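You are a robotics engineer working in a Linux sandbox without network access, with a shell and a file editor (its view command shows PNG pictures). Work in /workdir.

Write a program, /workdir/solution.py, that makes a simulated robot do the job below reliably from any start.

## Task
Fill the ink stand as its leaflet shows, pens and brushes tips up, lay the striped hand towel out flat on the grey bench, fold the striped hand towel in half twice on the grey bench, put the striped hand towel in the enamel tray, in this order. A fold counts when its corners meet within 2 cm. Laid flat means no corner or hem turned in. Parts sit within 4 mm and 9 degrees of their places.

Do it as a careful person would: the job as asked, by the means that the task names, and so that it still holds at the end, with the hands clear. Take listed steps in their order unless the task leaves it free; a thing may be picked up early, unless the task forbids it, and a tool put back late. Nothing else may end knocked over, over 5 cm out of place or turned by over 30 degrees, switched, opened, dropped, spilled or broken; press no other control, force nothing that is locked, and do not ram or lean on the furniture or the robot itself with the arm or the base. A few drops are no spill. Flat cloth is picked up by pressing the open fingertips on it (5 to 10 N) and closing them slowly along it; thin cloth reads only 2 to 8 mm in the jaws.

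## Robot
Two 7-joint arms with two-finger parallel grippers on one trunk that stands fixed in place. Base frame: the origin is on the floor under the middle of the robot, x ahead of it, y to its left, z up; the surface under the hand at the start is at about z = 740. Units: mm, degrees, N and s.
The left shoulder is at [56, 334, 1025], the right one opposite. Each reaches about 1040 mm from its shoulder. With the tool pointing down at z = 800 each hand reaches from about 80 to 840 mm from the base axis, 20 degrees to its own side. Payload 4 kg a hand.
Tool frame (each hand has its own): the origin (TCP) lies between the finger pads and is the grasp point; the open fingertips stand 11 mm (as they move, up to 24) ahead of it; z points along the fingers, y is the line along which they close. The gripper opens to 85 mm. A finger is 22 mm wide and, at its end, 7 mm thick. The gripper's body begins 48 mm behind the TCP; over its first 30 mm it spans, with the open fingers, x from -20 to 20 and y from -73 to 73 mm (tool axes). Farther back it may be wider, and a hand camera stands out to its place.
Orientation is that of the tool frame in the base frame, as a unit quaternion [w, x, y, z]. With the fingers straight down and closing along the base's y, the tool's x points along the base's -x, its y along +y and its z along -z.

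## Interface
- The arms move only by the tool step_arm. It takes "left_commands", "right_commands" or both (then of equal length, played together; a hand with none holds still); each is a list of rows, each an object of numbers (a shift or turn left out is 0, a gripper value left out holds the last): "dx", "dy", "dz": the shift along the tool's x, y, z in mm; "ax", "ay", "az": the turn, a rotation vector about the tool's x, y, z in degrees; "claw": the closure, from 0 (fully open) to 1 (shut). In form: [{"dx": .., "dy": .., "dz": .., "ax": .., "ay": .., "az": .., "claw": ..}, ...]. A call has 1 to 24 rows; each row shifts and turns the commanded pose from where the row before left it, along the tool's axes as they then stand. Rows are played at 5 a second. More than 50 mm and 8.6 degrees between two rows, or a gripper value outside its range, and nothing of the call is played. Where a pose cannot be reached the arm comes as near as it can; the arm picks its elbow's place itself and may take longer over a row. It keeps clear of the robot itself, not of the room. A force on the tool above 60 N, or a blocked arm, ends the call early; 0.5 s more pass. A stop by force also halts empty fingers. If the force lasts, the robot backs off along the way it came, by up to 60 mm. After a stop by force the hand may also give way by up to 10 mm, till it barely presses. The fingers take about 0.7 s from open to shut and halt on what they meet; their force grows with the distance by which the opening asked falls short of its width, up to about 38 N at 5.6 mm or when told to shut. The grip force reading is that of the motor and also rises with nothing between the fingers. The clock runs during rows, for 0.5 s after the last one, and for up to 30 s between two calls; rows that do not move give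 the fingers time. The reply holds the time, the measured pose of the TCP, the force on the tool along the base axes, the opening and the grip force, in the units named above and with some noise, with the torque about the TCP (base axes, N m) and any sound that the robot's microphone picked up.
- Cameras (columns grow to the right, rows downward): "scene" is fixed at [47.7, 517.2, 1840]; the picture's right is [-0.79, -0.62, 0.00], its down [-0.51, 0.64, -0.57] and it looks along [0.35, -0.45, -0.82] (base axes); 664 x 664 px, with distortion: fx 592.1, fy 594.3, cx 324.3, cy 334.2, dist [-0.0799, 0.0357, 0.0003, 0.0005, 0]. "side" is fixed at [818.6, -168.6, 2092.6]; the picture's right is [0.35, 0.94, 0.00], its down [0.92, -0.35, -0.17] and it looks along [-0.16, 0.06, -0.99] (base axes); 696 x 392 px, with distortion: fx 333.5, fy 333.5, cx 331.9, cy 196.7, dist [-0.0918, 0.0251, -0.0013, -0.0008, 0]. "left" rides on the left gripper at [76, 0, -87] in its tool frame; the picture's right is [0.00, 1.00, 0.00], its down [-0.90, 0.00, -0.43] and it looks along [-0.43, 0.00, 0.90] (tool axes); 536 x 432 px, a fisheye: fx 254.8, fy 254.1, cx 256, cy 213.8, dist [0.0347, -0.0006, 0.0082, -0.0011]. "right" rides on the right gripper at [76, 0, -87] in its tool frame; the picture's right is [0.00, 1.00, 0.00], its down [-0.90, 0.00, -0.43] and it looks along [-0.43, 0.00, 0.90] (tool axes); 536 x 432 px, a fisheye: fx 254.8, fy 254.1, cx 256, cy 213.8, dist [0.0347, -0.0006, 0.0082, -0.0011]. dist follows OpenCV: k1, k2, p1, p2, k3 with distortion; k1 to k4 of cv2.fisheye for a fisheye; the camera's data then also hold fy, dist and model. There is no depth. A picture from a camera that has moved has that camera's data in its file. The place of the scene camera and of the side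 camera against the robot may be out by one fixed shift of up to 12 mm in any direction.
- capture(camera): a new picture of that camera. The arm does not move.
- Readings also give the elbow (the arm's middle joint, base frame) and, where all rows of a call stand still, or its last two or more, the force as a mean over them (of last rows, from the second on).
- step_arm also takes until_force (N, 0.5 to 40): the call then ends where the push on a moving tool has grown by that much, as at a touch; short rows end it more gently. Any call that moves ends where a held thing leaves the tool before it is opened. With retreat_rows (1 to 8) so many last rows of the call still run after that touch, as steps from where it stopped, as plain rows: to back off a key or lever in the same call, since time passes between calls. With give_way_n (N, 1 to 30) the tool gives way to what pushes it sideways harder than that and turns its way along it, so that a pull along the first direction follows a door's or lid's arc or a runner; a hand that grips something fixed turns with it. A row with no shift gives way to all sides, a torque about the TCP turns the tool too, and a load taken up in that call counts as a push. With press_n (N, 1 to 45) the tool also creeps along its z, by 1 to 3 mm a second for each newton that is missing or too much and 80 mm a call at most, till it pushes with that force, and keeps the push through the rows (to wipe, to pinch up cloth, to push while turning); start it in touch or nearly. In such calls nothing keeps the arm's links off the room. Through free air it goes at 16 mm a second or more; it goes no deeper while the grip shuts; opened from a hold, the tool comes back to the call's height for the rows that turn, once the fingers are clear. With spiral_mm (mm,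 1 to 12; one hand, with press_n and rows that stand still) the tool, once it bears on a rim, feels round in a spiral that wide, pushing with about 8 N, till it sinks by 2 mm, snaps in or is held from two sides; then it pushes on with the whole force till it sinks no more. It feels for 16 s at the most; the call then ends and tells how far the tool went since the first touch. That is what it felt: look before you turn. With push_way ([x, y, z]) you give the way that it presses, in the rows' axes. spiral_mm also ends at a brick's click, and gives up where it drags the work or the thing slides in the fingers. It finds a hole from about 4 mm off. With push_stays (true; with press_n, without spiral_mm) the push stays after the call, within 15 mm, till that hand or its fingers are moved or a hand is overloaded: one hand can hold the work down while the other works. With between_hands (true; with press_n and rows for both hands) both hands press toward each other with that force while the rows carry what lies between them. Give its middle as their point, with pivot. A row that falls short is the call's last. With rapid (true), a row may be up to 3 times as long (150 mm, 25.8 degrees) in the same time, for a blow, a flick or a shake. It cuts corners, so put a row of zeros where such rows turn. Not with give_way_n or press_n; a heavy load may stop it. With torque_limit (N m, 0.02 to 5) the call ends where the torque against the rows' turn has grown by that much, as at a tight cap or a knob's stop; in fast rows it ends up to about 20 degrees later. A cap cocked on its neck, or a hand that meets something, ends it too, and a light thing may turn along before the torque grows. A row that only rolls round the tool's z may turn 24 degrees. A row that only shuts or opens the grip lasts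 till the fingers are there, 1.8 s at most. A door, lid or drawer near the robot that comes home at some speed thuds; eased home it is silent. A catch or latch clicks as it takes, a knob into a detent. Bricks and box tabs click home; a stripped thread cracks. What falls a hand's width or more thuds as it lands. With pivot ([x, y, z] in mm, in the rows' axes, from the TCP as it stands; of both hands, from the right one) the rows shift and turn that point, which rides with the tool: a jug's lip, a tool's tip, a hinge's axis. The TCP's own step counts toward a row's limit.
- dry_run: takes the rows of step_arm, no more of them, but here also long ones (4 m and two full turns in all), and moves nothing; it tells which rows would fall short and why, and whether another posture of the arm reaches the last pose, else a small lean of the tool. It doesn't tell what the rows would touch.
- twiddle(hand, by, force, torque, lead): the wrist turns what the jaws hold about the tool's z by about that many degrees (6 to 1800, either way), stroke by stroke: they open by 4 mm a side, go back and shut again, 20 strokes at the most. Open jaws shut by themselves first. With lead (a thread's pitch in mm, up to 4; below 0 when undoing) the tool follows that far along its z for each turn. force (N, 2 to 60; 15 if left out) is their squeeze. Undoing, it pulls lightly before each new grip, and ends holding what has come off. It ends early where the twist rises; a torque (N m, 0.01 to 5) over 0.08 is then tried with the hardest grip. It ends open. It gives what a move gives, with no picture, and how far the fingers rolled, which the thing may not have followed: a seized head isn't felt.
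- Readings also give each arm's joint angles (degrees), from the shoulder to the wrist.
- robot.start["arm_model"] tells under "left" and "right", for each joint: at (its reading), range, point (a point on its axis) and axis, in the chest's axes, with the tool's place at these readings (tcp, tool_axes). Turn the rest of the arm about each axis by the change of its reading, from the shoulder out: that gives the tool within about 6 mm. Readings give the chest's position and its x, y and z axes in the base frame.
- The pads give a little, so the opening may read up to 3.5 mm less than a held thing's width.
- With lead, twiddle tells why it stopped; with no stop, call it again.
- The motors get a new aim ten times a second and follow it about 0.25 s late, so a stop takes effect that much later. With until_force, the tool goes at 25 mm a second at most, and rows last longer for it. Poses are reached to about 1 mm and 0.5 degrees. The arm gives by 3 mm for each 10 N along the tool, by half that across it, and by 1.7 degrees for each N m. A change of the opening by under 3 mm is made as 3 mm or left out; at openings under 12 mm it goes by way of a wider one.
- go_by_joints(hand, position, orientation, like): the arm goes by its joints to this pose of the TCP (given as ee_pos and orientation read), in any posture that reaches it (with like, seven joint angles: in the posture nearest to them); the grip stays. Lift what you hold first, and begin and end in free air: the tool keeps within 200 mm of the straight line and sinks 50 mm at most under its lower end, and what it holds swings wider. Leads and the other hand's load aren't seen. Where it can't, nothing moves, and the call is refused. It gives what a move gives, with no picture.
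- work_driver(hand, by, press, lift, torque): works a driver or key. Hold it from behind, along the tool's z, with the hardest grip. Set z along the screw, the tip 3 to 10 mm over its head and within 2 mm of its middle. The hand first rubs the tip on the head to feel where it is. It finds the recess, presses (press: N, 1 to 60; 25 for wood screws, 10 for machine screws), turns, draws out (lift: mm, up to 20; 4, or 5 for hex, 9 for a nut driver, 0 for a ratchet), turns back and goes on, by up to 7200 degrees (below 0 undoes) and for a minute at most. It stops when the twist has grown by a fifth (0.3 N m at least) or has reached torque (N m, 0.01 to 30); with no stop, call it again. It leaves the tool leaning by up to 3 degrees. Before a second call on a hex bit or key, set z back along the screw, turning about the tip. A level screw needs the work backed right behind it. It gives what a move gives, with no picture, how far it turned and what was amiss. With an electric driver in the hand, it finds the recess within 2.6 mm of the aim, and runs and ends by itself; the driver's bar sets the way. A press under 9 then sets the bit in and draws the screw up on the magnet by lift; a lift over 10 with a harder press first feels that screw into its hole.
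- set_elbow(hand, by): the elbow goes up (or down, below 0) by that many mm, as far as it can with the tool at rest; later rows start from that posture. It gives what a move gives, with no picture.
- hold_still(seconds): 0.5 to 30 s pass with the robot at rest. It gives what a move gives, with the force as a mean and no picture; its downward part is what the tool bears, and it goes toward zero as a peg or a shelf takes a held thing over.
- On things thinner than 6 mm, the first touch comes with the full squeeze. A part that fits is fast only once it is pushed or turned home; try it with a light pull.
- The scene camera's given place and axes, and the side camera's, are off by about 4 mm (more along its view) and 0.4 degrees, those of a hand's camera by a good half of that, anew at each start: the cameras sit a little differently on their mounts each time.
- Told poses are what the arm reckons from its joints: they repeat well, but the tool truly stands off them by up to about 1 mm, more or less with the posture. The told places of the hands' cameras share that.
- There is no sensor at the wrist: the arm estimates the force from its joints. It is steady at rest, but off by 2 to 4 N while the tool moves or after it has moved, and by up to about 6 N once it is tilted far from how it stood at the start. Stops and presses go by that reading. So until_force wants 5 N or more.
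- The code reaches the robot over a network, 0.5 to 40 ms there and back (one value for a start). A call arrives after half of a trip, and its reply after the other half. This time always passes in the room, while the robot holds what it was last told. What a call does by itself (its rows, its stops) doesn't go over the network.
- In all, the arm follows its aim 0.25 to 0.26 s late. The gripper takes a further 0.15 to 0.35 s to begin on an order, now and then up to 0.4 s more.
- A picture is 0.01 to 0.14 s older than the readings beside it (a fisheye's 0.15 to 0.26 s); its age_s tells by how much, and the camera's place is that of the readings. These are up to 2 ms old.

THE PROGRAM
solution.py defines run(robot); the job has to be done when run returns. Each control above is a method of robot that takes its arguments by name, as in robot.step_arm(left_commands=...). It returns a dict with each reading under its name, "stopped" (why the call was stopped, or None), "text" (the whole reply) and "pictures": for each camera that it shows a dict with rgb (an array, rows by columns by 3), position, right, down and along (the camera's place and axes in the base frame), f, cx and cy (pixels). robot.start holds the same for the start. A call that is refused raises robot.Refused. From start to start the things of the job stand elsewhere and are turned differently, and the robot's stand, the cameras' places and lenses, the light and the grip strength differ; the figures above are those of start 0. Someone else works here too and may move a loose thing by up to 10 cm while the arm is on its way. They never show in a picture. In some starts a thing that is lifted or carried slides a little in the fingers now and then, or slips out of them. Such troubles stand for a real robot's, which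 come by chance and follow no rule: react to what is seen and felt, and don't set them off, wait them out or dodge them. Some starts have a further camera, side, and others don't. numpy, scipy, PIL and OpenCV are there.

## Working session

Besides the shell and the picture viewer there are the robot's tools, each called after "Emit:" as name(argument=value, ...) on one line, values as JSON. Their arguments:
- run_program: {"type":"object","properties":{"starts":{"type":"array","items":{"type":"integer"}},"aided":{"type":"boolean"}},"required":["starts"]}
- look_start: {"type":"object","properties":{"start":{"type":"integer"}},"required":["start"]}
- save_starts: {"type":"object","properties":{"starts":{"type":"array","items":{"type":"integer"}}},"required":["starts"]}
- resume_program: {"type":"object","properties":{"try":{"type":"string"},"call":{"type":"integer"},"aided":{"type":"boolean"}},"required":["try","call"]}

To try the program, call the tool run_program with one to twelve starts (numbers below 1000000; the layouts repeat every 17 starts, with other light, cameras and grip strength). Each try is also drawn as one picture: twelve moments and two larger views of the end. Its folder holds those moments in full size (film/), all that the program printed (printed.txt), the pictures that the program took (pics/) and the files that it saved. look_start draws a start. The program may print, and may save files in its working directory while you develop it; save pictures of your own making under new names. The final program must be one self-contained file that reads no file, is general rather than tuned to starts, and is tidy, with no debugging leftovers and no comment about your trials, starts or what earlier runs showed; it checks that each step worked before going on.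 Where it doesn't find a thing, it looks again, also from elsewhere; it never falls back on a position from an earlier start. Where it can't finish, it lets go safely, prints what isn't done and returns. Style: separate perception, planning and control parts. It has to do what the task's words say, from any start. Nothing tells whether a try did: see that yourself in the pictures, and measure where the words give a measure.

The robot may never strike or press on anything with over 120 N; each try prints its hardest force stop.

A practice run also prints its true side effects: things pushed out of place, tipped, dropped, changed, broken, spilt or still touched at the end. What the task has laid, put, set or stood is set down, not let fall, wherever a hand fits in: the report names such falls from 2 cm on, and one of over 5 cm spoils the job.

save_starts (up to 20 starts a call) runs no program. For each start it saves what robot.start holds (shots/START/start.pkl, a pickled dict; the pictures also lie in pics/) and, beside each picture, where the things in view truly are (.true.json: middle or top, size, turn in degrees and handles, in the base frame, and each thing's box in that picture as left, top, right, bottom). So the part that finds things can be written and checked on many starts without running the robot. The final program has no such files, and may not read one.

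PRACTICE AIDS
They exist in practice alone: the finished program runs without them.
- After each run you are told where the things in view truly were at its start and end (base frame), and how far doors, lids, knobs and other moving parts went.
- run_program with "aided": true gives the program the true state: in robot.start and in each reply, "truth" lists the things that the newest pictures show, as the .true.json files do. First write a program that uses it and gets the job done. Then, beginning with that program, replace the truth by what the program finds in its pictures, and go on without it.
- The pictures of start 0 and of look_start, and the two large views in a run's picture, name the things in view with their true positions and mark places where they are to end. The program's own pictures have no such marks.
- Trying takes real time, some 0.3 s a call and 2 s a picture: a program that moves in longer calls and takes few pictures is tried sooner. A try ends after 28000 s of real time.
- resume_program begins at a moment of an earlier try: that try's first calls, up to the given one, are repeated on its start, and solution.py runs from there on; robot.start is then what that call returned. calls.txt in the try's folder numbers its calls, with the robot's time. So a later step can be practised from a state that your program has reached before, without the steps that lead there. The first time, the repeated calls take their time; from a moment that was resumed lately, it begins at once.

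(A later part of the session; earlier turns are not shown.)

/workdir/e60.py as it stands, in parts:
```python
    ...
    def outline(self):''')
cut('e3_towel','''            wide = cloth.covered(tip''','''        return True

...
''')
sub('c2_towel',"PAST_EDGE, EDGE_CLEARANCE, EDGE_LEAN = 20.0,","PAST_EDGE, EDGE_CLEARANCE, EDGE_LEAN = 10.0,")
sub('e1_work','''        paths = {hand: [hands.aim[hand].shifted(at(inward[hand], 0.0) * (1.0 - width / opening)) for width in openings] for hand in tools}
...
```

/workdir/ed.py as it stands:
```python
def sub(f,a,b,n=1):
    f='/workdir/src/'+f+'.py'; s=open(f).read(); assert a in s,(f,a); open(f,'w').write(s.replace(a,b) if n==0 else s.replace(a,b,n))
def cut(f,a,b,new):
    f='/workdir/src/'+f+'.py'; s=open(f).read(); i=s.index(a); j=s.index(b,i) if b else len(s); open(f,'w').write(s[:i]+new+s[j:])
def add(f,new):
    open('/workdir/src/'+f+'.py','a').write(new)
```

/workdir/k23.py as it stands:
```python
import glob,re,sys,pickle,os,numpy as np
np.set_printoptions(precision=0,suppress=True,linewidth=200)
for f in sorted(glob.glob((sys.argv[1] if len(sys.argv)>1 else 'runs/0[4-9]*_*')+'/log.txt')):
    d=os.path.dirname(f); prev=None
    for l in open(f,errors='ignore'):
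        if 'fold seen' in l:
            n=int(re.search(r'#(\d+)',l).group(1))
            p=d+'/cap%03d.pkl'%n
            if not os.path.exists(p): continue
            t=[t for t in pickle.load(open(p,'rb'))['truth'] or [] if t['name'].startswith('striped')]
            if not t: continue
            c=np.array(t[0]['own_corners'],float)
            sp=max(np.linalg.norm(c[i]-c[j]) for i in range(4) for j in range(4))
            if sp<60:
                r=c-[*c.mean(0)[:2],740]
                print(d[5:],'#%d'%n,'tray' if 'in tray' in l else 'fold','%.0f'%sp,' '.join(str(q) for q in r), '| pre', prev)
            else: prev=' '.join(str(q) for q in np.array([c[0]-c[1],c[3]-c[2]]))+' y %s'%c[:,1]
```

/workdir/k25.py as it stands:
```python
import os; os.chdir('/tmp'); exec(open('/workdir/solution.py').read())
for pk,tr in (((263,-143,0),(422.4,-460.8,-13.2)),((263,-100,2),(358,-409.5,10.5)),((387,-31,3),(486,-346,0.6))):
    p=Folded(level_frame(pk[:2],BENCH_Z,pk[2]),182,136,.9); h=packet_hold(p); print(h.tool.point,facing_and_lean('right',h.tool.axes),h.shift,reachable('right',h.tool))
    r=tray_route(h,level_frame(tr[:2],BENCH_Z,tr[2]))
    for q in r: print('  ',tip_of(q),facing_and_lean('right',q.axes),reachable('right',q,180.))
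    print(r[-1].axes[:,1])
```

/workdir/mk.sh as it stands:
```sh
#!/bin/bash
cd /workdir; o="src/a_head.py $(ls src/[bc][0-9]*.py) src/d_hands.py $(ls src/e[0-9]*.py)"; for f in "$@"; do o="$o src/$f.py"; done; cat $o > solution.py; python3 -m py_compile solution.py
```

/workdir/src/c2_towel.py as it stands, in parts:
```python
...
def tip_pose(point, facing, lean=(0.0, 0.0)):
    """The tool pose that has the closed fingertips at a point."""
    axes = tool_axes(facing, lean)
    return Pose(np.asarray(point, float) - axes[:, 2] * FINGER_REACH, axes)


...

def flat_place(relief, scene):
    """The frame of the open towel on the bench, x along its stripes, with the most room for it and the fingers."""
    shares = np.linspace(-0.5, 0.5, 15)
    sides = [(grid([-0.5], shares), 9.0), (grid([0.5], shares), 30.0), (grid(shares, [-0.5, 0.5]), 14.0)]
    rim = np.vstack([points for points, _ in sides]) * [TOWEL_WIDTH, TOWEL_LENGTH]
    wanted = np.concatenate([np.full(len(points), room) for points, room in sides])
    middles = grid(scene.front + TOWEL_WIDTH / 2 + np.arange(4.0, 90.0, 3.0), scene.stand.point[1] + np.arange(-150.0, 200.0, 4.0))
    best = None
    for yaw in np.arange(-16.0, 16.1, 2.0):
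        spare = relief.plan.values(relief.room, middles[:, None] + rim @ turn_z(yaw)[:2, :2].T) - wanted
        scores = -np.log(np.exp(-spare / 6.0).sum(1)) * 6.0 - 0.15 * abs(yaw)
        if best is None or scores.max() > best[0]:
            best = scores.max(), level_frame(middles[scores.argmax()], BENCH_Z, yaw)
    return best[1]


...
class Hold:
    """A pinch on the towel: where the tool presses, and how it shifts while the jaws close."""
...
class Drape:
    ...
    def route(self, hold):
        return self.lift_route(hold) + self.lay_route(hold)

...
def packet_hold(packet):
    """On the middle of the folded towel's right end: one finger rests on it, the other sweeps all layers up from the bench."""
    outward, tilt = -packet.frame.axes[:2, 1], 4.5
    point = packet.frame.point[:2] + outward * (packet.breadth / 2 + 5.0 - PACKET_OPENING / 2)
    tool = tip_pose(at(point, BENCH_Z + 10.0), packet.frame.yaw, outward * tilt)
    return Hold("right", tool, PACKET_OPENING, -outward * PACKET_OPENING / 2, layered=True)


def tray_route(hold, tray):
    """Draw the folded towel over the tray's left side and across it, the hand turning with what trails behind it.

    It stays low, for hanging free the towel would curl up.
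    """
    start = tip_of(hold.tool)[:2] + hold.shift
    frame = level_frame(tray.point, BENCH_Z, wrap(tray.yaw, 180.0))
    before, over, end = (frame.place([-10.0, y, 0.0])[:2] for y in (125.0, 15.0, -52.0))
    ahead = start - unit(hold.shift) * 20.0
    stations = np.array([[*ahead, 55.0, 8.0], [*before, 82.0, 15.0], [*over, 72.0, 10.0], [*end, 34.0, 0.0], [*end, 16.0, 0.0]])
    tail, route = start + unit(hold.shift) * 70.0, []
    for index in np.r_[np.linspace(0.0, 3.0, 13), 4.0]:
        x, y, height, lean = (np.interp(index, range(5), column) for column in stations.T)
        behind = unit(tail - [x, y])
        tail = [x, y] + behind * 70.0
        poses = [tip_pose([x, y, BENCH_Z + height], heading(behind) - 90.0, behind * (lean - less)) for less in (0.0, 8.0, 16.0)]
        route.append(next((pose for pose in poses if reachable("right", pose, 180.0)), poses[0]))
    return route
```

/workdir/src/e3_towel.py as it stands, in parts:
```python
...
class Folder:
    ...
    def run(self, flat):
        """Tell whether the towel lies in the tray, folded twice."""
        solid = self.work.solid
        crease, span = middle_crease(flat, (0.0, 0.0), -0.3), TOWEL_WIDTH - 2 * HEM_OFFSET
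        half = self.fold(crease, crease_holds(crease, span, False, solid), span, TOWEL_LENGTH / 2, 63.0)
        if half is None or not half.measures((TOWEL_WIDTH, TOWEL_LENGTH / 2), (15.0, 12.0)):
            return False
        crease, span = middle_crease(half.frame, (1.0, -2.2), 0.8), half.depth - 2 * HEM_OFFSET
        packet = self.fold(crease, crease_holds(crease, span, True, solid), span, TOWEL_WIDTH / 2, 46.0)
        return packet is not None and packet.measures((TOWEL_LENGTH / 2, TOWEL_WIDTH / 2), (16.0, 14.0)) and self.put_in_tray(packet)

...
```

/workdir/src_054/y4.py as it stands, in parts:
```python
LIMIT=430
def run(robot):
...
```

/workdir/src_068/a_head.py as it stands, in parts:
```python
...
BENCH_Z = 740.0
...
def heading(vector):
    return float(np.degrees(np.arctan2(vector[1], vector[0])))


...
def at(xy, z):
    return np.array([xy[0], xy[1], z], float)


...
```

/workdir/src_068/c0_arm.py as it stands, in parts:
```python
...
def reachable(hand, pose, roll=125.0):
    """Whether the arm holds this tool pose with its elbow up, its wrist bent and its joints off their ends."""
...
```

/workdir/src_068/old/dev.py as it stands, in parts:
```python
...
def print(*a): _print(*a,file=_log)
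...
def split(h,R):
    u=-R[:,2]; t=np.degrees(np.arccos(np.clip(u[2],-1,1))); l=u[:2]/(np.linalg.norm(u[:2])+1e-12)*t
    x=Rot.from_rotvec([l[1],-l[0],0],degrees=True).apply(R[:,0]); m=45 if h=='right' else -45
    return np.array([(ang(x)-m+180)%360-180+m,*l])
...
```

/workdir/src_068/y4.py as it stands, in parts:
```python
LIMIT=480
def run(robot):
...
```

```bash
cd /workdir && cat > e.py <<'EOF'
from ed import *
sub('c2_towel','''    tool = tip_pose(at(point, BENCH_Z + 10.0), packet.frame.yaw, outward * tilt)
    return Hold("right", tool, PACKET''','''    tools = [tip_pose(at(point, BENCH_Z + 10.0), packet.frame.yaw, outward * tilt + packet.frame.axes[:2, 0] * lean) for lean in (0.0, 4.0, 8.0, 12.0)]
    return Hold("right", first_in_reach("right", tools), PACKET''')
sub('c2_towel','''        poses = [tip_pose([x, y, BENCH_Z + height], heading(behind) - 90.0, behind * (lean - less)) for less in (0.0, 8.0, 16.0)]
        route.append(next((pose for pose in poses if reachable("right", pose, 180.0)), poses[0]))
''','''        route.append(first_in_reach("right", [tip_pose([x, y, BENCH_Z + height], heading(behind) - 90.0, behind * lean + [more, 0.0])
                                              for more in (0.0, 5.0, 10.0)]))
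''')
sub('c2_towel','''def flat_place''','''def first_in_reach(hand, poses):
    return next((pose for pose in poses if reachable(hand, pose, 180.0)), poses[-1])


def flat_place''')
EOF
python3 e.py; ./mk.sh z_log y4; python3 k25.py | grep -v '^  '; grep -ah 'fold seen' runs/0[56]*/log.txt | grep -av 'in tray' | python3 -c "
import sys,re
R=[]
for l in sys.stdin:
    m=re.search(r'\] [-\d.]+ ([\d.]+) ([\d.]+) ([\d.]+) meet \[([ \d]+)\]',l)
    if not m: continue
    b,d,f=map(float,m.groups()[:3]); k=list(map(int,m.group(4).split()))
    R.append((b>230,max(k[2:4]) if b>230 else max(k),b,d,f))
for r in sorted(R): print('%d: %d (%.0f %.0f %.0f)'%r,end=' | ')
"
```

```text
[ 266.3 -212.9  773.7] [ 0.   8.  -4.5] [ 0. 28.] True
[-0.1 -1.   0. ]
[ 267.1 -169.8  773.9] [ 2.   4.2 -4.4] [-1. 28.] True
[ 0.2 -1.   0. ]
[ 390.7 -100.8  773.9] [ 3.   0.2 -4.5] [-1.5 28. ] True
[ 0.1 -1.   0. ]
0: 8 (180 135 96) | 0: 8 (181 133 96) | 0: 11 (183 134 96) | 0: 11 (184 134 94) | 0: 13 (180 136 93) | 0: 15 (188 139 93) | 0: 19 (188 136 94) | 0: 21 (180 143 94) | 0: 21 (184 142 92) | 0: 21 (186 138 95) | 0: 22 (186 148 90) | 0: 23 (181 144 92) | 0: 26 (193 148 89) | 0: 41 (182 159 84) | 0: 42 (185 164 86) | 0: 130 (184 170 86) | 0: 143 (204 168 84) | 0: 175 (214 173 78) | 0: 181 (227 167 79) | 1: 2 (255 177 98) | 1: 2 (263 180 98) | 1: 3 (257 177 98) | 1: 3 (262 182 97) | 1: 3 (262 180 97) | 1: 3 (265 181 97) | 1: 4 (257 178 97) | 1: 4 (257 178 96) | 1: 4 (257 178 98) | 1: 4 (258 178 98) | 1: 4 (260 180 98) | 1: 4 (261 178 96) | 1: 4 (263 182 97) | 1: 5 (257 179 98) | 1: 5 (257 177 98) | 1: 5 (259 178 97) | 1: 5 (260 179 97) | 1: 5 (260 177 97) | 1: 5 (260 180 97) | 1: 5 (260 181 97) | 1: 5 (261 181 97) | 1: 6 (257 178 97) | 1: 6 (259 181 97) | 1: 6 (259 178 98) | 1: 6 (263 181 97) |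 1: 7 (257 180 95) | 1: 7 (257 177 97) | 1: 7 (260 180 98) | 1: 7 (262 179 98) | 1: 8 (256 177 98) | 1: 8 (263 178 96) | 1: 8 (263 180 97) | 1: 8 (263 180 97) | 1: 9 (261 180 96) | 1: 10 (240 181 97) | 1: 14 (260 178 96) | 1: 28 (258 190 95) | 1: 32 (268 179 94) | 1: 36 (275 196 90) | 
```

```bash
cd /workdir && python3 - <<'EOF'
from ed import *
sub('e3_towel','(15.0, 12.0)','(11.0, 9.0)')
sub('e3_towel','(16.0, 14.0))','(14.0, 13.5))')
sub('y4','LIMIT=480','LIMIT=430')
EOF
./mk.sh z_log y4
```

```text
(no output)
```

Emit:
run_program(starts=[12,63,80,83,151,79,45,51,55,59,65,53], aided=true)

```text
start 12: the program ran to its end; ended at 431 s after 204 calls; force stops 0; side effects: studio towel is still touched; picture: runs/073_start12/film.png
truly, at the start (base frame, mm): ink stand middle [623.0, -165.0, 753.0], turned -69.0 degrees; black ink bottle middle [591.0, 140.0, 776.0], turned 116.0 degrees; red ink bottle middle [540.0, 236.0, 776.0], turned -74.0 degrees; blue ink bottle middle [592.0, -7.0, 767.0], turned -11.0 degrees; rinsing pot middle [654.0, 29.0, 766.0], turned 82.0 degrees; green dip pen middle [400.0, 164.0, 764.0], turned 0.0 degrees; orange dip pen middle [314.0, 164.0, 764.0], turned 0.0 degrees; purple ink brush middle [443.0, 164.0, 764.0], turned 0.0 degrees; yellow ink brush middle [357.0, 164.0, 764.0], turned 0.0 degrees; striped hand towel middle [462.0, -104.0, 760.0], its own corners [[391.0, -171.0, 741.0], [400.0, -34.0, 741.0], [478.0, -16.0, 762.0], [503.0, -235.0, 742.0]], 33% lying open; grey bench top [636.0, -166.0, 740.0], turned -90.0 degrees; towel tray top [419.0, -461.0, 744.0], turned -103.0 degrees; pen board middle [446.0, 164.0, 749.0], turned -90.0 degrees; enamel tray middle [419.0, -461.0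, 752.0], turned -103.0 degrees; ink stand leaflet middle [844.0, -142.0, 873.0], turned -94.0 degrees
truly, at the end (base frame, mm): ink stand middle [623.0, -165.0, 753.0], turned -69.0 degrees; black ink bottle middle [591.0, 140.0, 776.0], turned 116.0 degrees; red ink bottle middle [540.0, 236.0, 776.0], turned -74.0 degrees; blue ink bottle middle [592.0, -7.0, 767.0], turned -11.0 degrees; rinsing pot middle [654.0, 29.0, 766.0], turned 82.0 degrees; green dip pen middle [400.0, 164.0, 764.0], turned 0.0 degrees; orange dip pen middle [314.0, 164.0, 764.0], turned 0.0 degrees; purple ink brush middle [443.0, 164.0, 764.0], turned 0.0 degrees; yellow ink brush middle [357.0, 164.0, 764.0], turned 0.0 degrees; striped hand towel middle [386.0, -325.0, 772.0], its own corners [[422.0, -362.0, 766.0], [441.0, -329.0, 759.0], [415.0, -193.0, 741.0], [378.0, -240.0, 741.0]], 23% lying open; grey bench top [636.0, -166.0, 740.0], turned -90.0 degrees; towel tray top [419.0, -461.0, 744.0], turned -103.0 degrees; enamel tray middle [419.0, -461.0, 752.0], turned -103.0 degrees; pen board middle [446.0, 164.0, 749.0], turned -90.0 degrees

start 63: the program ran to its end; ended at 430 s after 193 calls; force stops 0; side effects: studio towel is still touched; picture: runs/073_start63/film.png
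truly, at the start (base frame, mm): ink stand middle [623.0, -165.0, 753.0], turned -69.0 degrees; black ink bottle middle [591.0, 140.0, 776.0], turned 116.0 degrees; red ink bottle middle [540.0, 236.0, 776.0], turned -74.0 degrees; blue ink bottle middle [592.0, -7.0, 767.0], turned -11.0 degrees; rinsing pot middle [654.0, 29.0, 766.0], turned 82.0 degrees; green dip pen middle [400.0, 164.0, 764.0], turned 0.0 degrees; orange dip pen middle [314.0, 164.0, 764.0], turned 0.0 degrees; purple ink brush middle [443.0, 164.0, 764.0], turned 0.0 degrees; yellow ink brush middle [357.0, 164.0, 764.0], turned 0.0 degrees; striped hand towel middle [462.0, -104.0, 760.0], its own corners [[391.0, -171.0, 741.0], [400.0, -34.0, 741.0], [478.0, -16.0, 762.0], [504.0, -235.0, 742.0]], 33% lying open; grey bench top [636.0, -166.0, 740.0], turned -90.0 degrees; towel tray top [420.0, -460.0, 744.0], turned -103.0 degrees; pen board middle [446.0, 164.0, 749.0], turned -90.0 degrees; enamel tray middle [420.0, -460.0, 752.0], turned -103.0 degrees; ink stand leaflet middle [844.0, -142.0, 873.0], turned -94.0 degrees
truly, at the end (base frame, mm): ink stand middle [641.0, -189.0, 753.0], turned -69.0 degrees; black ink bottle middle [591.0, 140.0, 776.0], turned 116.0 degrees; red ink bottle middle [540.0, 236.0, 776.0], turned -74.0 degrees; blue ink bottle middle [592.0, -7.0, 767.0], turned -11.0 degrees; rinsing pot middle [654.0, 29.0, 766.0], turned 82.0 degrees; green dip pen middle [400.0, 164.0, 764.0], turned 0.0 degrees; orange dip pen middle [314.0, 164.0, 764.0], turned 0.0 degrees; purple ink brush middle [443.0, 164.0, 764.0], turned 0.0 degrees; yellow ink brush middle [357.0, 164.0, 764.0], turned 0.0 degrees; striped hand towel middle [470.0, -164.0, 744.0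], its own corners [[556.0, -322.0, 741.0], [535.0, 24.0, 741.0], [341.0, -6.0, 748.0], [409.0, -353.0, 741.0]], 70% lying open; grey bench top [636.0, -166.0, 740.0], turned -90.0 degrees; towel tray top [420.0, -460.0, 744.0], turned -103.0 degrees; pen board middle [446.0, 164.0, 749.0], turned -90.0 degrees; enamel tray middle [420.0, -460.0, 752.0], turned -103.0 degrees; ink stand leaflet middle [844.0, -142.0, 873.0], turned -94.0 degrees; yellow t-shirt middle [816.0, -659.0, 772.0], its own corners (two of the hem, then the upper outer ends) [[811.0, -580.0, 741.0], [819.0, -652.0, 741.0], [717.0, -708.0, 741.0], [892.0, -604.0, 741.0]], the middle of its top edge [793.0, -743.0, 745.0], 20% lying open

start 80: the program ran to its end; ended at 438 s after 212 calls; force stops 0; side effects: none; picture: runs/073_start80/film.png
truly, at the start (base frame, mm): ink stand middle [623.0, -165.0, 753.0], turned -69.0 degrees; black ink bottle middle [591.0, 140.0, 776.0], turned 116.0 degrees; red ink bottle middle [540.0, 236.0, 776.0], turned -74.0 degrees; blue ink bottle middle [592.0, -7.0, 767.0], turned -11.0 degrees; rinsing pot middle [654.0, 29.0, 766.0], turned 82.0 degrees; green dip pen middle [400.0, 164.0, 764.0], turned 0.0 degrees; orange dip pen middle [314.0, 164.0, 764.0], turned 0.0 degrees; purple ink brush middle [443.0, 164.0, 764.0], turned 0.0 degrees; yellow ink brush middle [357.0, 164.0, 764.0], turned 0.0 degrees; striped hand towel middle [462.0, -104.0, 760.0], its own corners [[391.0, -171.0, 741.0], [400.0, -34.0, 741.0], [478.0, -16.0, 762.0], [503.0, -235.0, 742.0]], 33% lying open; grey bench top [636.0, -166.0, 740.0], turned -90.0 degrees; towel tray top [419.0, -461.0, 744.0], turned -103.0 degrees; pen board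 middle [446.0, 164.0, 749.0], turned -90.0 degrees; enamel tray middle [419.0, -461.0, 752.0], turned -103.0 degrees; ink stand leaflet middle [844.0, -142.0, 873.0], turned -94.0 degrees
truly, at the end (base frame, mm): ink stand middle [623.0, -165.0, 753.0], turned -69.0 degrees; black ink bottle middle [591.0, 140.0, 776.0], turned 116.0 degrees; red ink bottle middle [540.0, 236.0, 776.0], turned -74.0 degrees; blue ink bottle middle [592.0, -7.0, 767.0], turned -11.0 degrees; rinsing pot middle [654.0, 29.0, 766.0], turned 82.0 degrees; green dip pen middle [400.0, 164.0, 764.0], turned 0.0 degrees; orange dip pen middle [314.0, 164.0, 764.0], turned 0.0 degrees; purple ink brush middle [443.0, 164.0, 764.0], turned 0.0 degrees; yellow ink brush middle [357.0, 164.0, 764.0], turned 0.0 degrees; striped hand towel middle [394.0, -145.0, 741.0], its own corners [[519.0, -321.0, 742.0], [522.0, 33.0, 741.0], [268.0, 30.0, 741.0], [266.0, -318.0, 741.0]], 98% lying open; grey bench top [636.0, -166.0, 740.0], turned -90.0 degrees; towel tray top [419.0, -461.0, 744.0], turned -103.0 degrees; ink stand leaflet middle [844.0, -142.0, 873.0], turned -94.0 degrees; pen board middle [446.0, 164.0, 749.0], turned -90.0 degrees; enamel tray middle [419.0, -461.0, 752.0], turned -103.0 degrees

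start 83: the program ran to its end; ended at 431 s after 220 calls; force stops 0; side effects: is pot is still touched; studio towel is still touched; picture: runs/073_start83/film.png
truly, at the start (base frame, mm): ink stand middle [677.0, -92.0, 753.0], turned -103.0 degrees; black ink bottle middle [648.0, 216.0, 776.0], turned -166.0 degrees; red ink bottle middle [654.0, 301.0, 776.0], turned 132.0 degrees; blue ink bottle middle [670.0, 128.0, 767.0], turned 129.0 degrees; rinsing pot middle [595.0, 82.0, 766.0], turned 118.0 degrees; green dip pen middle [452.0, 270.0, 764.0], turned -1.0 degrees; orange dip pen middle [366.0, 270.0, 764.0], turned -1.0 degrees; purple ink brush middle [495.0, 269.0, 764.0], turned -1.0 degrees; yellow ink brush middle [409.0, 270.0, 764.0], turned -1.0 degrees; striped hand towel middle [549.0, -81.0, 761.0], its own corners [[499.0, -171.0, 743.0], [492.0, -28.0, 741.0], [521.0, -72.0, 787.0], [620.0, -167.0, 778.0]], 26% lying open; grey bench top [686.0, -66.0, 740.0], turned -90.0 degrees; towel tray top [484.0, -349.0, 744.0], turned -89.0 degrees; pen board middle [498.0, 269.0, 749.0], turned -91.0 degrees; enamel tray middle [484.0, -349.0, 752.0], turned -89.0 degrees
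truly, at the end (base frame, mm): ink stand middle [677.0, -92.0, 753.0], turned -103.0 degrees; black ink bottle middle [648.0, 216.0, 776.0], turned -166.0 degrees; red ink bottle middle [654.0, 301.0, 776.0], turned 132.0 degrees; blue ink bottle middle [670.0, 128.0, 767.0], turned 129.0 degrees; rinsing pot middle [391.0, 487.0, 1081.0], turned -175.0 degrees; green dip pen middle [452.0, 270.0, 764.0], turned -1.0 degrees; orange dip pen middle [366.0, 270.0, 764.0], turned -1.0 degrees; purple ink brush middle [495.0, 269.0, 764.0], turned -1.0 degrees; yellow ink brush middle [409.0, 270.0, 764.0], turned -1.0 degrees; striped hand towel middle [441.0, 177.0, 1036.0], its own corners [[362.0, 178.0, 1015.0], [462.0, 177.0, 864.0], [409.0, 196.0, 915.0], [416.0, 140.0, 1192.0]], 16% lying open; grey bench top [686.0, -66.0, 740.0], turned -90.0 degrees; pen board middle [498.0, 269.0, 749.0], turned -91.0 degrees

start 151: the program ran to its end; ended at 280 s after 131 calls; force stops 0; side effects: none; picture: runs/073_start151/film.png
truly, at the start (base frame, mm): ink stand middle [677.0, -92.0, 753.0], turned -103.0 degrees; black ink bottle middle [648.0, 216.0, 776.0], turned -166.0 degrees; red ink bottle middle [654.0, 301.0, 776.0], turned 132.0 degrees; blue ink bottle middle [670.0, 128.0, 767.0], turned 129.0 degrees; rinsing pot middle [595.0, 82.0, 766.0], turned 118.0 degrees; green dip pen middle [452.0, 270.0, 764.0], turned -1.0 degrees; orange dip pen middle [366.0, 270.0, 764.0], turned -1.0 degrees; purple ink brush middle [495.0, 269.0, 764.0], turned -1.0 degrees; yellow ink brush middle [409.0, 270.0, 764.0], turned -1.0 degrees; striped hand towel middle [549.0, -81.0, 761.0], its own corners [[499.0, -171.0, 743.0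], [492.0, -28.0, 741.0], [521.0, -72.0, 787.0], [620.0, -167.0, 778.0]], 26% lying open; grey bench top [686.0, -66.0, 740.0], turned -90.0 degrees; towel tray top [484.0, -349.0, 744.0], turned -89.0 degrees; pen board middle [498.0, 269.0, 749.0], turned -91.0 degrees; enamel tray middle [484.0, -349.0, 752.0], turned -89.0 degrees
truly, at the end (base frame, mm): ink stand middle [677.0, -92.0, 753.0], turned -103.0 degrees; black ink bottle middle [648.0, 216.0, 776.0], turned -166.0 degrees; red ink bottle middle [654.0, 301.0, 776.0], turned 132.0 degrees; blue ink bottle middle [670.0, 128.0, 767.0], turned 129.0 degrees; rinsing pot middle [610.0, 81.0, 766.0], turned 117.0 degrees; green dip pen middle [452.0, 270.0, 764.0], turned -1.0 degrees; orange dip pen middle [366.0, 270.0, 764.0], turned -1.0 degrees; purple ink brush middle [495.0, 269.0, 764.0], turned -1.0 degrees; yellow ink brush middle [409.0, 270.0, 764.0], turned -1.0 degrees; striped hand towel middle [479.0, -349.0, 751.0], its own corners [[422.0, -267.0, 745.0], [418.0, -270.0, 746.0], [415.0, -269.0, 747.0], [420.0, -269.0, 749.0]], 24% lying open; grey bench top [686.0, -66.0, 740.0], turned -90.0 degrees; towel tray top [484.0, -349.0, 744.0], turned -89.0 degrees; enamel tray middle [484.0, -349.0, 752.0], turned -89.0 degrees; pen board middle [498.0, 269.0, 749.0], turned -91.0 degrees

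start 79: the program ran to its end; ended at 433 s after 190 calls; force stops 0; side effects: studio towel is still touched; picture: runs/073_start79/film.png
truly, at the start (base frame, mm): ink stand middle [573.0, -140.0, 753.0], turned -103.0 degrees; black ink bottle middle [708.0, 122.0, 767.0], turned 176.0 degrees; red ink bottle middle [535.0, 140.0, 776.0], turned -122.0 degrees; blue ink bottle middle [587.0, 68.0, 767.0], turned 63.0 degrees; rinsing pot middle [325.0, 352.0, 766.0], turned -106.0 degrees; green dip pen middle [350.0, 214.0, 764.0], turned 0.0 degrees; orange dip pen middle [264.0, 214.0, 764.0], turned 0.0 degrees; purple ink brush middle [393.0, 214.0, 764.0], turned 0.0 degrees; yellow ink brush middle [307.0, 214.0, 764.0], turned 0.0 degrees; striped hand towel middle [353.0, -84.0, 760.0], its own corners [[292.0, -169.0, 742.0], [297.0, -38.0, 741.0], [370.0, -78.0, 821.0], [424.0, -144.0, 741.0]], 26% lying open; grey bench top [586.0, -116.0, 740.0], turned -90.0 degrees; towel tray top [357.0, -412.0, 744.0], turned -80.0 degrees; pen board middle [396.0, 214.0, 749.0], turned -90.0 degrees; enamel tray middle [357.0, -412.0, 752.0], turned -80.0 degrees; ink stand leaflet middle [799.0, -137.0, 873.0], turned -101.0 degrees
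truly, at the end (base frame, mm): ink stand middle [573.0, -140.0, 753.0], turned -103.0 degrees; black ink bottle middle [708.0, 122.0, 767.0], turned 176.0 degrees; red ink bottle middle [535.0, 140.0, 776.0], turned -122.0 degrees; blue ink bottle middle [587.0, 68.0, 767.0], turned 63.0 degrees; rinsing pot middle [325.0, 352.0, 766.0], turned -106.0 degrees; green dip pen middle [350.0, 214.0, 764.0], turned 0.0 degrees; orange dip pen middle [264.0, 214.0, 764.0], turned 0.0 degrees; purple ink brush middle [393.0, 214.0, 764.0], turned 0.0 degrees; yellow ink brush middle [307.0, 214.0, 764.0], turned 0.0 degrees; striped hand towel middle [345.0, -189.0, 761.0], its own corners [[307.0, -27.0, 741.0], [335.0, -257.0, 741.0], [351.0, -335.0, 746.0], [383.0, -22.0, 745.0]], 35% lying open; grey bench top [586.0, -116.0, 740.0], turned -90.0 degrees; towel tray top [357.0, -412.0, 744.0], turned -80.0 degrees; enamel tray middle [357.0, -412.0, 752.0], turned -80.0 degrees; pen board middle [396.0, 214.0, 749.0], turned -90.0 degrees; ink stand leaflet middle [799.0, -137.0, 873.0], turned -101.0 degrees

start 45: the program ran to its end; ended at 430 s after 208 calls; force stops 0; side effects: none; picture: runs/073_start45/film.png
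truly, at the start (base frame, mm): ink stand middle [573.0, -140.0, 753.0], turned -103.0 degrees; black ink bottle middle [708.0, 122.0, 767.0], turned 176.0 degrees; red ink bottle middle [535.0, 140.0, 776.0], turned -122.0 degrees; blue ink bottle middle [587.0, 68.0, 767.0], turned 63.0 degrees; rinsing pot middle [325.0, 352.0, 766.0], turned -106.0 degrees; green dip pen middle [350.0, 214.0, 764.0], turned 0.0 degrees; orange dip pen middle [264.0, 214.0, 764.0], turned 0.0 degrees; purple ink brush middle [393.0, 214.0, 764.0], turned 0.0 degrees; yellow ink brush middle [307.0, 214.0, 764.0], turned 0.0 degrees; striped hand towel middle [353.0, -84.0, 760.0], its own corners [[292.0, -169.0, 742.0], [297.0, -38.0, 741.0], [370.0, -78.0, 821.0], [424.0, -144.0, 741.0]], 26% lying open; grey bench top [586.0, -116.0, 740.0], turned -90.0 degrees; towel tray top [357.0, -412.0, 744.0], turned -80.0 degrees; pen board middle [396.0, 214.0, 749.0], turned -90.0 degrees; ink stand leaflet middle [799.0, -137.0, 873.0], turned -101.0 degrees
truly, at the end (base frame, mm): ink stand middle [573.0, -140.0, 753.0], turned -103.0 degrees; black ink bottle middle [708.0, 122.0, 767.0], turned 176.0 degrees; red ink bottle middle [535.0, 140.0, 776.0], turned -122.0 degrees; blue ink bottle middle [587.0, 68.0, 767.0], turned 63.0 degrees; rinsing pot middle [325.0, 352.0, 766.0], turned -106.0 degrees; green dip pen middle [350.0, 214.0, 764.0], turned 0.0 degrees; orange dip pen middle [264.0, 214.0, 764.0], turned 0.0 degrees; purple ink brush middle [393.0, 214.0, 764.0], turned 0.0 degrees; yellow ink brush middle [307.0, 214.0, 764.0], turned 0.0 degrees; striped hand towel middle [306.0, -102.0, 742.0], its own corners [[222.0, -231.0, 743.0], [223.0, -232.0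, 741.0], [222.0, 24.0, 741.0], [234.0, 17.0, 753.0]], 53% lying open; grey bench top [586.0, -116.0, 740.0], turned -90.0 degrees; towel tray top [357.0, -412.0, 744.0], turned -80.0 degrees; enamel tray middle [357.0, -412.0, 752.0], turned -80.0 degrees; pen board middle [396.0, 214.0, 749.0], turned -90.0 degrees

start 51: the program ran to its end; ended at 433 s after 201 calls; force stops 0; side effects: none; picture: runs/073_start51/film.png
truly, at the start (base frame, mm): ink stand middle [611.0, -91.0, 753.0], turned -88.0 degrees; black ink bottle middle [573.0, 121.0, 767.0], turned 173.0 degrees; red ink bottle middle [510.0, 210.0, 776.0], turned 140.0 degrees; blue ink bottle middle [513.0, 38.0, 767.0], turned 111.0 degrees; rinsing pot middle [354.0, 93.0, 766.0], turned 96.0 degrees; green dip pen middle [400.0, 264.0, 764.0], turned 0.0 degrees; orange dip pen middle [314.0, 264.0, 764.0], turned 0.0 degrees; purple ink brush middle [443.0, 264.0, 764.0], turned 0.0 degrees; yellow ink brush middle [357.0, 264.0, 764.0], turned 0.0 degrees; striped hand towel middle [462.0, -129.0, 759.0], its own corners [[419.0, -226.0, 741.0], [402.0, -89.0, 741.0], [450.0, -117.0, 813.0], [540.0, -206.0, 741.0]], 27% lying open; grey bench top [636.0, -66.0, 740.0], turned -90.0 degrees; towel tray top [411.0, -347.0, 744.0], turned -81.0 degrees; pen board middle [446.0, 264.0, 749.0], turned -90.0 degrees; enamel tray middle [411.0, -347.0, 752.0], turned -81.0 degrees; ink stand leaflet middle [856.0, -69.0, 873.0], turned -80.0 degrees
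truly, at the end (base frame, mm): ink stand middle [611.0, -91.0, 753.0], turned -88.0 degrees; black ink bottle middle [573.0, 121.0, 767.0], turned 173.0 degrees; red ink bottle middle [511.0, 212.0, 776.0], turned 140.0 degrees; blue ink bottle middle [513.0, 38.0, 767.0], turned 111.0 degrees; rinsing pot middle [383.0, 19.0, 759.0], turned -98.0 degrees; green dip pen middle [401.0, 266.0, 764.0], turned 0.0 degrees; orange dip pen middle [315.0, 265.0, 764.0], turned 0.0 degrees; purple ink brush middle [445.0, 265.0, 764.0], turned 8.0 degrees; yellow ink brush middle [358.0, 266.0, 764.0], turned 0.0 degrees; striped hand towel middle [440.0, 48.0, 756.0], its own corners [[434.0, 115.0, 741.0], [356.0, 16.0, 781.0], [361.0, -109.0, 741.0], [406.0, 133.0, 741.0]], 30% lying open; grey bench top [636.0, -66.0, 740.0], turned -90.0 degrees; towel tray top [411.0, -347.0, 744.0], turned -81.0 degrees; enamel tray middle [411.0, -347.0, 752.0], turned -81.0 degrees; pen board middle [447.0, 266.0, 749.0], turned -90.0 degrees

start 55: the program ran to its end; ended at 430 s after 239 calls; force stops 0; side effects: none; picture: runs/073_start55/film.png
truly, at the start (base frame, mm): ink stand middle [629.0, -116.0, 753.0], turned -87.0 degrees; black ink bottle middle [526.0, 335.0, 771.0], turned -30.0 degrees; red ink bottle middle [519.0, -4.0, 767.0], turned 71.0 degrees; blue ink bottle middle [328.0, 55.0, 767.0], turned -20.0 degrees; rinsing pot middle [515.0, 418.0, 766.0], turned 74.0 degrees; green dip pen middle [400.0, 214.0, 764.0], turned 0.0 degrees; orange dip pen middle [314.0, 214.0, 764.0], turned 0.0 degrees; purple ink brush middle [443.0, 214.0, 764.0], turned 0.0 degrees; yellow ink brush middle [357.0, 214.0, 764.0], turned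 0.0 degrees; striped hand towel middle [403.0, -103.0, 761.0], its own corners [[358.0, -192.0, 741.0], [338.0, -52.0, 741.0], [359.0, -82.0, 790.0], [483.0, -204.0, 741.0]], 28% lying open; grey bench top [636.0, -116.0, 740.0], turned -90.0 degrees; towel tray top [410.0, -419.0, 744.0], turned -106.0 degrees; pen board middle [446.0, 214.0, 749.0], turned -90.0 degrees; ink stand leaflet middle [867.0, -121.0, 873.0], turned -98.0 degrees; enamel tray middle [410.0, -419.0, 752.0], turned -106.0 degrees
truly, at the end (base frame, mm): ink stand middle [629.0, -116.0, 753.0], turned -87.0 degrees; black ink bottle middle [526.0, 335.0, 771.0], turned -30.0 degrees; red ink bottle middle [519.0, -4.0, 767.0], turned 71.0 degrees; blue ink bottle middle [328.0, 55.0, 767.0], turned -20.0 degrees; rinsing pot middle [515.0, 418.0, 766.0], turned 74.0 degrees; green dip pen middle [400.0, 214.0, 764.0], turned 0.0 degrees; orange dip pen middle [314.0, 214.0, 764.0], turned 0.0 degrees; purple ink brush middle [443.0, 214.0, 764.0], turned 0.0 degrees; yellow ink brush middle [357.0, 214.0, 764.0], turned 0.0 degrees; striped hand towel middle [308.0, -75.0, 735.0], its own corners [[419.0, -256.0, 741.0], [386.0, 94.0, 741.0], [231.0, 108.0, 696.0], [229.0, -234.0, 666.0]], 72% lying open; grey bench top [636.0, -116.0, 740.0], turned -90.0 degrees; towel tray top [410.0, -419.0, 744.0], turned -106.0 degrees; enamel tray middle [410.0, -419.0, 752.0], turned -106.0 degrees; pen board middle [446.0, 214.0, 749.0], turned -90.0 degrees

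start 59: the program ran to its end; ended at 431 s after 207 calls; force stops 0; side effects: studio towel is still touched; picture: runs/073_start59/film.png
truly, at the start (base frame, mm): ink stand middle [688.0, -97.0, 753.0], turned -109.0 degrees; black ink bottle middle [626.0, 167.0, 776.0], turned 43.0 degrees; red ink bottle middle [747.0, 168.0, 767.0], turned 107.0 degrees; blue ink bottle middle [570.0, 14.0, 767.0], turned -106.0 degrees; rinsing pot middle [509.0, 58.0, 766.0], turned -49.0 degrees; green dip pen middle [450.0, 214.0, 764.0], turned 0.0 degrees; orange dip pen middle [364.0, 214.0, 764.0], turned 0.0 degrees; purple ink brush middle [493.0, 214.0, 764.0], turned 0.0 degrees; yellow ink brush middle [407.0, 214.0, 764.0], turned 0.0 degrees; striped hand towel middle [506.0, -53.0, 758.0], its own corners [[443.0, -141.0, 742.0], [441.0, 3.0, 741.0], [492.0, -75.0, 795.0], [589.0, -147.0, 741.0]], 29% lying open; grey bench top [686.0, -116.0, 740.0], turned -90.0 degrees; towel tray top [464.0, -421.0, 744.0], turned -87.0 degrees; pen board middle [496.0, 214.0, 749.0], turned -90.0 degrees; ink stand leaflet middle [891.0, -104.0, 873.0], turned -93.0 degrees; enamel tray middle [464.0, -421.0, 752.0], turned -87.0 degrees
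truly, at the end (base frame, mm): ink stand middle [688.0, -97.0, 753.0], turned -109.0 degrees; black ink bottle middle [626.0, 167.0, 776.0], turned 43.0 degrees; red ink bottle middle [747.0, 168.0, 767.0], turned 107.0 degrees; blue ink bottle middle [610.0, -11.0, 767.0], turned -180.0 degrees; rinsing pot middle [613.0, 24.0, 766.0], turned -85.0 degrees; green dip pen middle [450.0, 214.0, 764.0], turned 0.0 degrees; orange dip pen middle [364.0, 214.0, 764.0], turned 0.0 degrees; purple ink brush middle [493.0, 214.0, 764.0], turned 0.0 degrees; yellow ink brush middle [407.0, 214.0, 764.0], turned 0.0 degrees; striped hand towel middle [443.0, -182.0, 753.0], its own corners [[513.0, -193.0, 745.0], [489.0, -10.0, 741.0], [478.0, -33.0, 743.0], [434.0, -365.0, 784.0]], 45% lying open; grey bench top [686.0, -116.0, 740.0], turned -90.0 degrees; towel tray top [464.0, -421.0, 744.0], turned -87.0 degrees; enamel tray middle [464.0, -421.0, 752.0], turned -87.0 degrees; pen board middle [496.0, 214.0, 749.0], turned -90.0 degrees; ink stand leaflet middle [891.0, -104.0, 873.0], turned -93.0 degrees

start 65: the program ran to its end; ended at 431 s after 214 calls; force stops 0; side effects: studio towel is still touched; picture: runs/073_start65/film.png
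truly, at the start (base frame, mm): ink stand middle [558.0, -126.0, 753.0], turned -83.0 degrees; black ink bottle middle [425.0, 54.0, 767.0], turned -86.0 degrees; red ink bottle middle [486.0, 359.0, 756.0], turned 1.0 degrees; blue ink bottle middle [596.0, 103.0, 767.0], turned -174.0 degrees; rinsing pot middle [532.0, 232.0, 775.0], turned -121.0 degrees; green dip pen middle [350.0, 214.0, 764.0], turned 0.0 degrees; orange dip pen middle [264.0, 214.0, 764.0], turned 0.0 degrees; purple ink brush middle [393.0, 214.0, 764.0], turned 0.0 degrees; yellow ink brush middle [307.0, 214.0, 764.0], turned 0.0 degrees; striped hand towel middle [357.0, -59.0, 759.0], its own corners [[297.0, -148.0, 741.0], [290.0, -10.0, 741.0], [347.0, -76.0, 792.0], [429.0, -133.0, 741.0]], 27% lying open; grey bench top [586.0, -116.0, 740.0], turned -90.0 degrees; towel tray top [365.0, -411.0, 744.0], turned -93.0 degrees; ink stand leaflet middle [800.0, -123.0, 873.0], turned -85.0 degrees; pen board middle [396.0, 214.0, 749.0], turned -90.0 degrees; enamel tray middle [365.0, -411.0, 752.0], turned -93.0 degrees
truly, at the end (base frame, mm): ink stand middle [558.0, -126.0, 753.0], turned -83.0 degrees; black ink bottle middle [435.0, 26.0, 767.0], turned -87.0 degrees; red ink bottle middle [486.0, 359.0, 756.0], turned 1.0 degrees; blue ink bottle middle [596.0, 103.0, 767.0], turned -174.0 degrees; rinsing pot middle [532.0, 232.0, 775.0], turned -121.0 degrees; green dip pen middle [350.0, 214.0, 764.0], turned 0.0 degrees; orange dip pen middle [264.0, 214.0, 764.0], turned 0.0 degrees; purple ink brush middle [393.0, 214.0, 764.0], turned 0.0 degrees; yellow ink brush middle [307.0, 214.0, 764.0], turned 0.0 degrees; striped hand towel middle [362.0, -171.0, 749.0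], its own corners [[359.0, -234.0, 741.0], [375.0, 13.0, 741.0], [375.0, -42.0, 742.0], [390.0, -247.0, 752.0]], 49% lying open; grey bench top [586.0, -116.0, 740.0], turned -90.0 degrees; towel tray top [365.0, -411.0, 744.0], turned -93.0 degrees; pen board middle [396.0, 214.0, 749.0], turned -90.0 degrees; enamel tray middle [365.0, -411.0, 752.0], turned -93.0 degrees; ink stand leaflet middle [800.0, -123.0, 873.0], turned -85.0 degrees

start 53: the program ran to its end; ended at 433 s after 212 calls; force stops 0; side effects: studio towel is still touched; picture: runs/073_start53/film.png
truly, at the start (base frame, mm): ink stand middle [582.0, -105.0, 753.0], turned -89.0 degrees; black ink bottle middle [495.0, -174.0, 767.0], turned 141.0 degrees; red ink bottle middle [601.0, 121.0, 767.0], turned 116.0 degrees; blue ink bottle middle [451.0, -1.0, 767.0], turned -92.0 degrees; rinsing pot middle [290.0, -40.0, 766.0], turned -84.0 degrees; green dip pen middle [350.0, 214.0, 764.0], turned 0.0 degrees; orange dip pen middle [264.0, 214.0, 764.0], turned 0.0 degrees; purple ink brush middle [393.0, 214.0, 764.0], turned 0.0 degrees; yellow ink brush middle [307.0, 214.0, 764.0], turned 0.0 degrees; striped hand towel middle [450.0, -105.0, 763.0], its own corners [[406.0, -195.0, 741.0], [373.0, -62.0, 741.0], [432.0, -48.0, 790.0], [509.0, -148.0, 741.0]], 24% lying open; grey bench top [586.0, -116.0, 740.0], turned -90.0 degrees; towel tray top [395.0, -401.0, 744.0], turned -91.0 degrees; pen board middle [396.0, 214.0, 749.0], turned -90.0 degrees; ink stand leaflet middle [782.0, -114.0, 873.0], turned -101.0 degrees; enamel tray middle [395.0, -401.0, 752.0], turned -91.0 degrees
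truly, at the end (base frame, mm): ink stand middle [582.0, -105.0, 753.0], turned -89.0 degrees; black ink bottle middle [495.0, -174.0, 767.0], turned 141.0 degrees; red ink bottle middle [601.0, 121.0, 767.0], turned 116.0 degrees; blue ink bottle middle [495.0, 0.0, 767.0], turned -90.0 degrees; rinsing pot middle [243.0, -34.0, 766.0], turned -87.0 degrees; green dip pen middle [350.0, 214.0, 764.0], turned 0.0 degrees; orange dip pen middle [264.0, 214.0, 764.0], turned 0.0 degrees; purple ink brush middle [393.0, 214.0, 764.0], turned 0.0 degrees; yellow ink brush middle [307.0, 214.0, 764.0], turned 0.0 degrees; striped hand towel middle [291.0, -119.0, 751.0], its own corners [[262.0, -299.0, 756.0], [379.0, -54.0, 741.0], [212.0, 64.0, 743.0], [320.0, -167.0, 745.0]], 43% lying open; grey bench top [586.0, -116.0, 740.0], turned -90.0 degrees; towel tray top [395.0, -401.0, 744.0], turned -91.0 degrees; enamel tray middle [395.0, -401.0, 752.0], turned -91.0 degrees; pen board middle [396.0, 214.0, 749.0], turned -90.0 degrees; ink stand leaflet middle [782.0, -114.0, 873.0], turned -101.0 degrees
```

```bash
cd /workdir; python3 k23.py 'runs/073*'; for s in 12 63 80 83 151 79 45; do echo "== $s"; grep -a '^\* #.*\(fold\|took\)\|^\* [A-Z]' runs/073_start$s/log.txt | awk '/FLAT/{p=1} p{print} /REDO/{p=0}' | sed -e 's/^\* //' -e 's/ | open.* z/ z/' -e "s/[{}'()]//g" -e 's/, None//g' -e 's/  */ /g' | grep -av 'fold plan\|FLAT' | cut -c1-175; done
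```

```text
073_start12 #136 fold 22 [10. 10.  8.] [-4.  1.  5.] [-4. -5.  4.] [-2. -7.  1.] | pre [-2.  3.  3.] [2. 3. 1.] y [-281. -284.  -26.  -23.]
073_start151 #116 fold 6 [ 2. -1.  1.] [-0. -1.  3.] [-2.  1.  4.] [0. 0. 6.] | pre [0. 1. 1.] [2. 2. 2.] y [  95.   94. -164. -162.]
073_start151 #131 tray 8 [3. 2. 5.] [-1. -1.  6.] [-4. -0.  7.] [ 1. -0.  9.] | pre [0. 1. 1.] [2. 2. 2.] y [  95.   94. -164. -162.]
073_start63 #128 fold 21 [10.  9.  8.] [-6.  0.  7.] [-4. -2.  4.] [-2. -7.  1.] | pre [1. 3. 3.] [4. 1. 2.] y [-274. -277.  -20.  -19.]
073_start79 #166 fold 30 [8. 6. 3.] [8. 2. 1.] [2. 2. 3.] [-18. -10.   1.] | pre [ 1. -4. -1.] [-3. -2. -2.] y [  28.   32. -226. -228.]
073_start80 #122 fold 45 [10. 18.  4.] [-28.  -4.   1.] [ 6. -8.  2.] [11. -6.  1.] | pre [0. 2. 3.] [0. 0. 2.] y [-264. -266.   -8.   -8.]
== 12
#111 t218 took left: 2.4, right: 2.4 l->c2:159 r->c0:161 z [4 1 1 1]
#114 t230 fold laid 40.0 meet [258 258 4 4 255 261] x [20 22 21 24] z [5 2 1 2]
#120 t241 fold seen area 0.52 [ 348. -155.6] 0.0 264.0 182.0 97.7 meet [258 258 4 3 255 261] y [-281 -284 -26 -23] x [20 22 21 23] z [5 2 1 2]
#128 t262 took left: 7.6, right: 6.8 l->c0:82 r->c3:189 z [5 2 1 2]
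#130 t271 fold laid 40.0 meet [22 7 16 4 21 9] x [39 25 24 26] z [7 5 4 1]
#136 t283 fold seen area 0.25 [ 324. -149.1] 0.0 195.0 125.0 91.6 meet [21 6 16 4 20 9] y [-53 -62 -68 -70] x [38 24 24 26] z [8 5 4 1]
REDO
== 63
#102 t217 took left: 2.3, right: 2.3 l->c3:160 r->c0:161 z [4 1 5 1]
#105 t229 fold laid 40.0 meet [255 257 4 4 254 258] x [24 23 20 24] z [6 3 1 3]
#111 t240 fold seen area 0.50 [ 361. -147.1] 0.6 258.5 180.5 96.8 meet [255 257 4 4 254 258] y [-274 -277 -20 -19] x [24 23 20 24] z [6 3 1 3]
#119 t261 took left: 4.8, right: 6.1 l->c0:79 r->c3:190 z [5 3 1 3]
#122 t272 fold laid 40.0 meet [21 4 19 6 19 10] x [41 24 26 28] z [8 7 4 1]
#128 t285 fold seen area 0.26 [ 341.5 -141.5] 0.0 192.0 134.0 90.3 meet [21 4 18 6 18 10] y [-46 -55 -57 -62] x [40 24 26 28] z [8 7 4 1]
REDO
== 80
#99 t197 took left: 2.5, right: 2.5 l->c2:160 r->c0:162 z [4 1 2 1]
#102 t209 fold laid 40.0 meet [256 258 3 2 256 258] x [21 20 21 22] z [5 2 1 3]
#108 t222 fold seen area 0.49 [ 363.1 -134.8] -0.3 256.5 178.9 97.4 meet [256 258 3 2 256 258] y [-264 -266 -8 -8] x [21 21 22 22] z [5 2 1 3]
#114 t238 took left: 3.5, right: 2.8 l->c3:94 r->c3:191 z [5 2 1 3]
#116 t247 fold laid 40.0 meet [26 34 45 5 27 39] x [32 -7 27 32] z [4 1 2 1]
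#122 t258 fold seen area 0.30 [ 322.7 -131. ] -4.7 201.4 162.5 84.3 meet [25 34 44 5 26 39] y [-28 -51 -54 -53] x [31 -7 27 32] z [4 1 2 1]
REDO
LIMIT
== 83
== 151
#91 t185 took left: 2.3, right: 2.3 l->c1:159 r->c2:161 z [2 1 1 1]
#94 t197 fold laid 40.0 meet [257 257 3 3 259 255] x [28 27 20 22] z [3 1 1 3]
#100 t209 fold seen area 0.51 [413.6 -33.4] -1.3 261.8 180.5 97.0 meet [257 258 1 3 259 256] y [ 95 94 -164 -162] x [28 28 20 22] z [2 1 1 3]
#108 t229 took left: 5.5, right: 3.7 l->c1:95 r->c0:191 z [2 1 1 3]
#110 t238 fold laid 40.0 meet [7 3 2 2 6 4] x [29 27 24 24] z [1 3 4 6]
#116 t249 fold seen area 0.26 [392.5 -32.6] 0.4 181.1 135.1 96.0 meet [5 3 3 3 6 3] y [51 51 53 52] x [29 26 24 27] z [1 3 4 6]
#124 t266 took right: 9.2 r->c0:144 z [1 3 4 6]
#126 t274 fold dragged meet [4 3 5 5 7 4] y [-266 -269 -267 -267] x [122 118 115 120] z [5 6 7 9]
#131 t280 fold seen area 0.55 in tray [ 487. -346.2] 0.9 True [140. 126.] meet [4 3 5 5 7 3] y [-267 -270 -269 -269] x [122 118 115 120] z [5 6 7 9]
DONE
== 79
#143 t313 took left: 2.6, right: 2.6 l->c0:158 r->c2:160 z [1 2 2 3]
#146 t325 fold laid 40.0 meet [256 258 4 4 254 260] x [27 26 24 21] z [1 2 3 1]
#152 t337 fold seen area 0.49 [315.3 -96.7] -0.7 257.7 178.5 96.5 meet [256 258 4 4 254 260] y [ 28 32 -226 -228] x [27 26 25 22] z [1 2 3 1]
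#158 t354 took left: 4.8, right: 3.5 l->c0:93 r->c2:191 z [1 3 2 1]
#160 t363 fold laid 40.0 meet [28 9 4 20 7 28] x [30 32 23 6] z [3 1 2 1]
#166 t375 fold seen area 0.27 [285.7 -98.6] 2.1 180.9 145.2 92.4 meet [29 7 3 23 6 29] y [ -9 -12 -12 -25] x [30 31 24 5] z [3 1 3 1]
REDO
== 45
#199 t407 took left: 2.3, right: 2.3 l->c3:152 r->c1:153 z [ 1 12 3 14]
#202 t419 fold laid 40.0 meet [248 256 2 18 255 249] x [22 23 22 34] z [ 3 1 1 13]
#208 t430 fold seen area 0.49 [307.3 -98.8] 0.6 256.1 177.5 97.1 meet [248 256 2 18 255 249] y [-231 -232 24 17] x [22 23 22 34] z [ 3 1 1 13]
LIMIT
```

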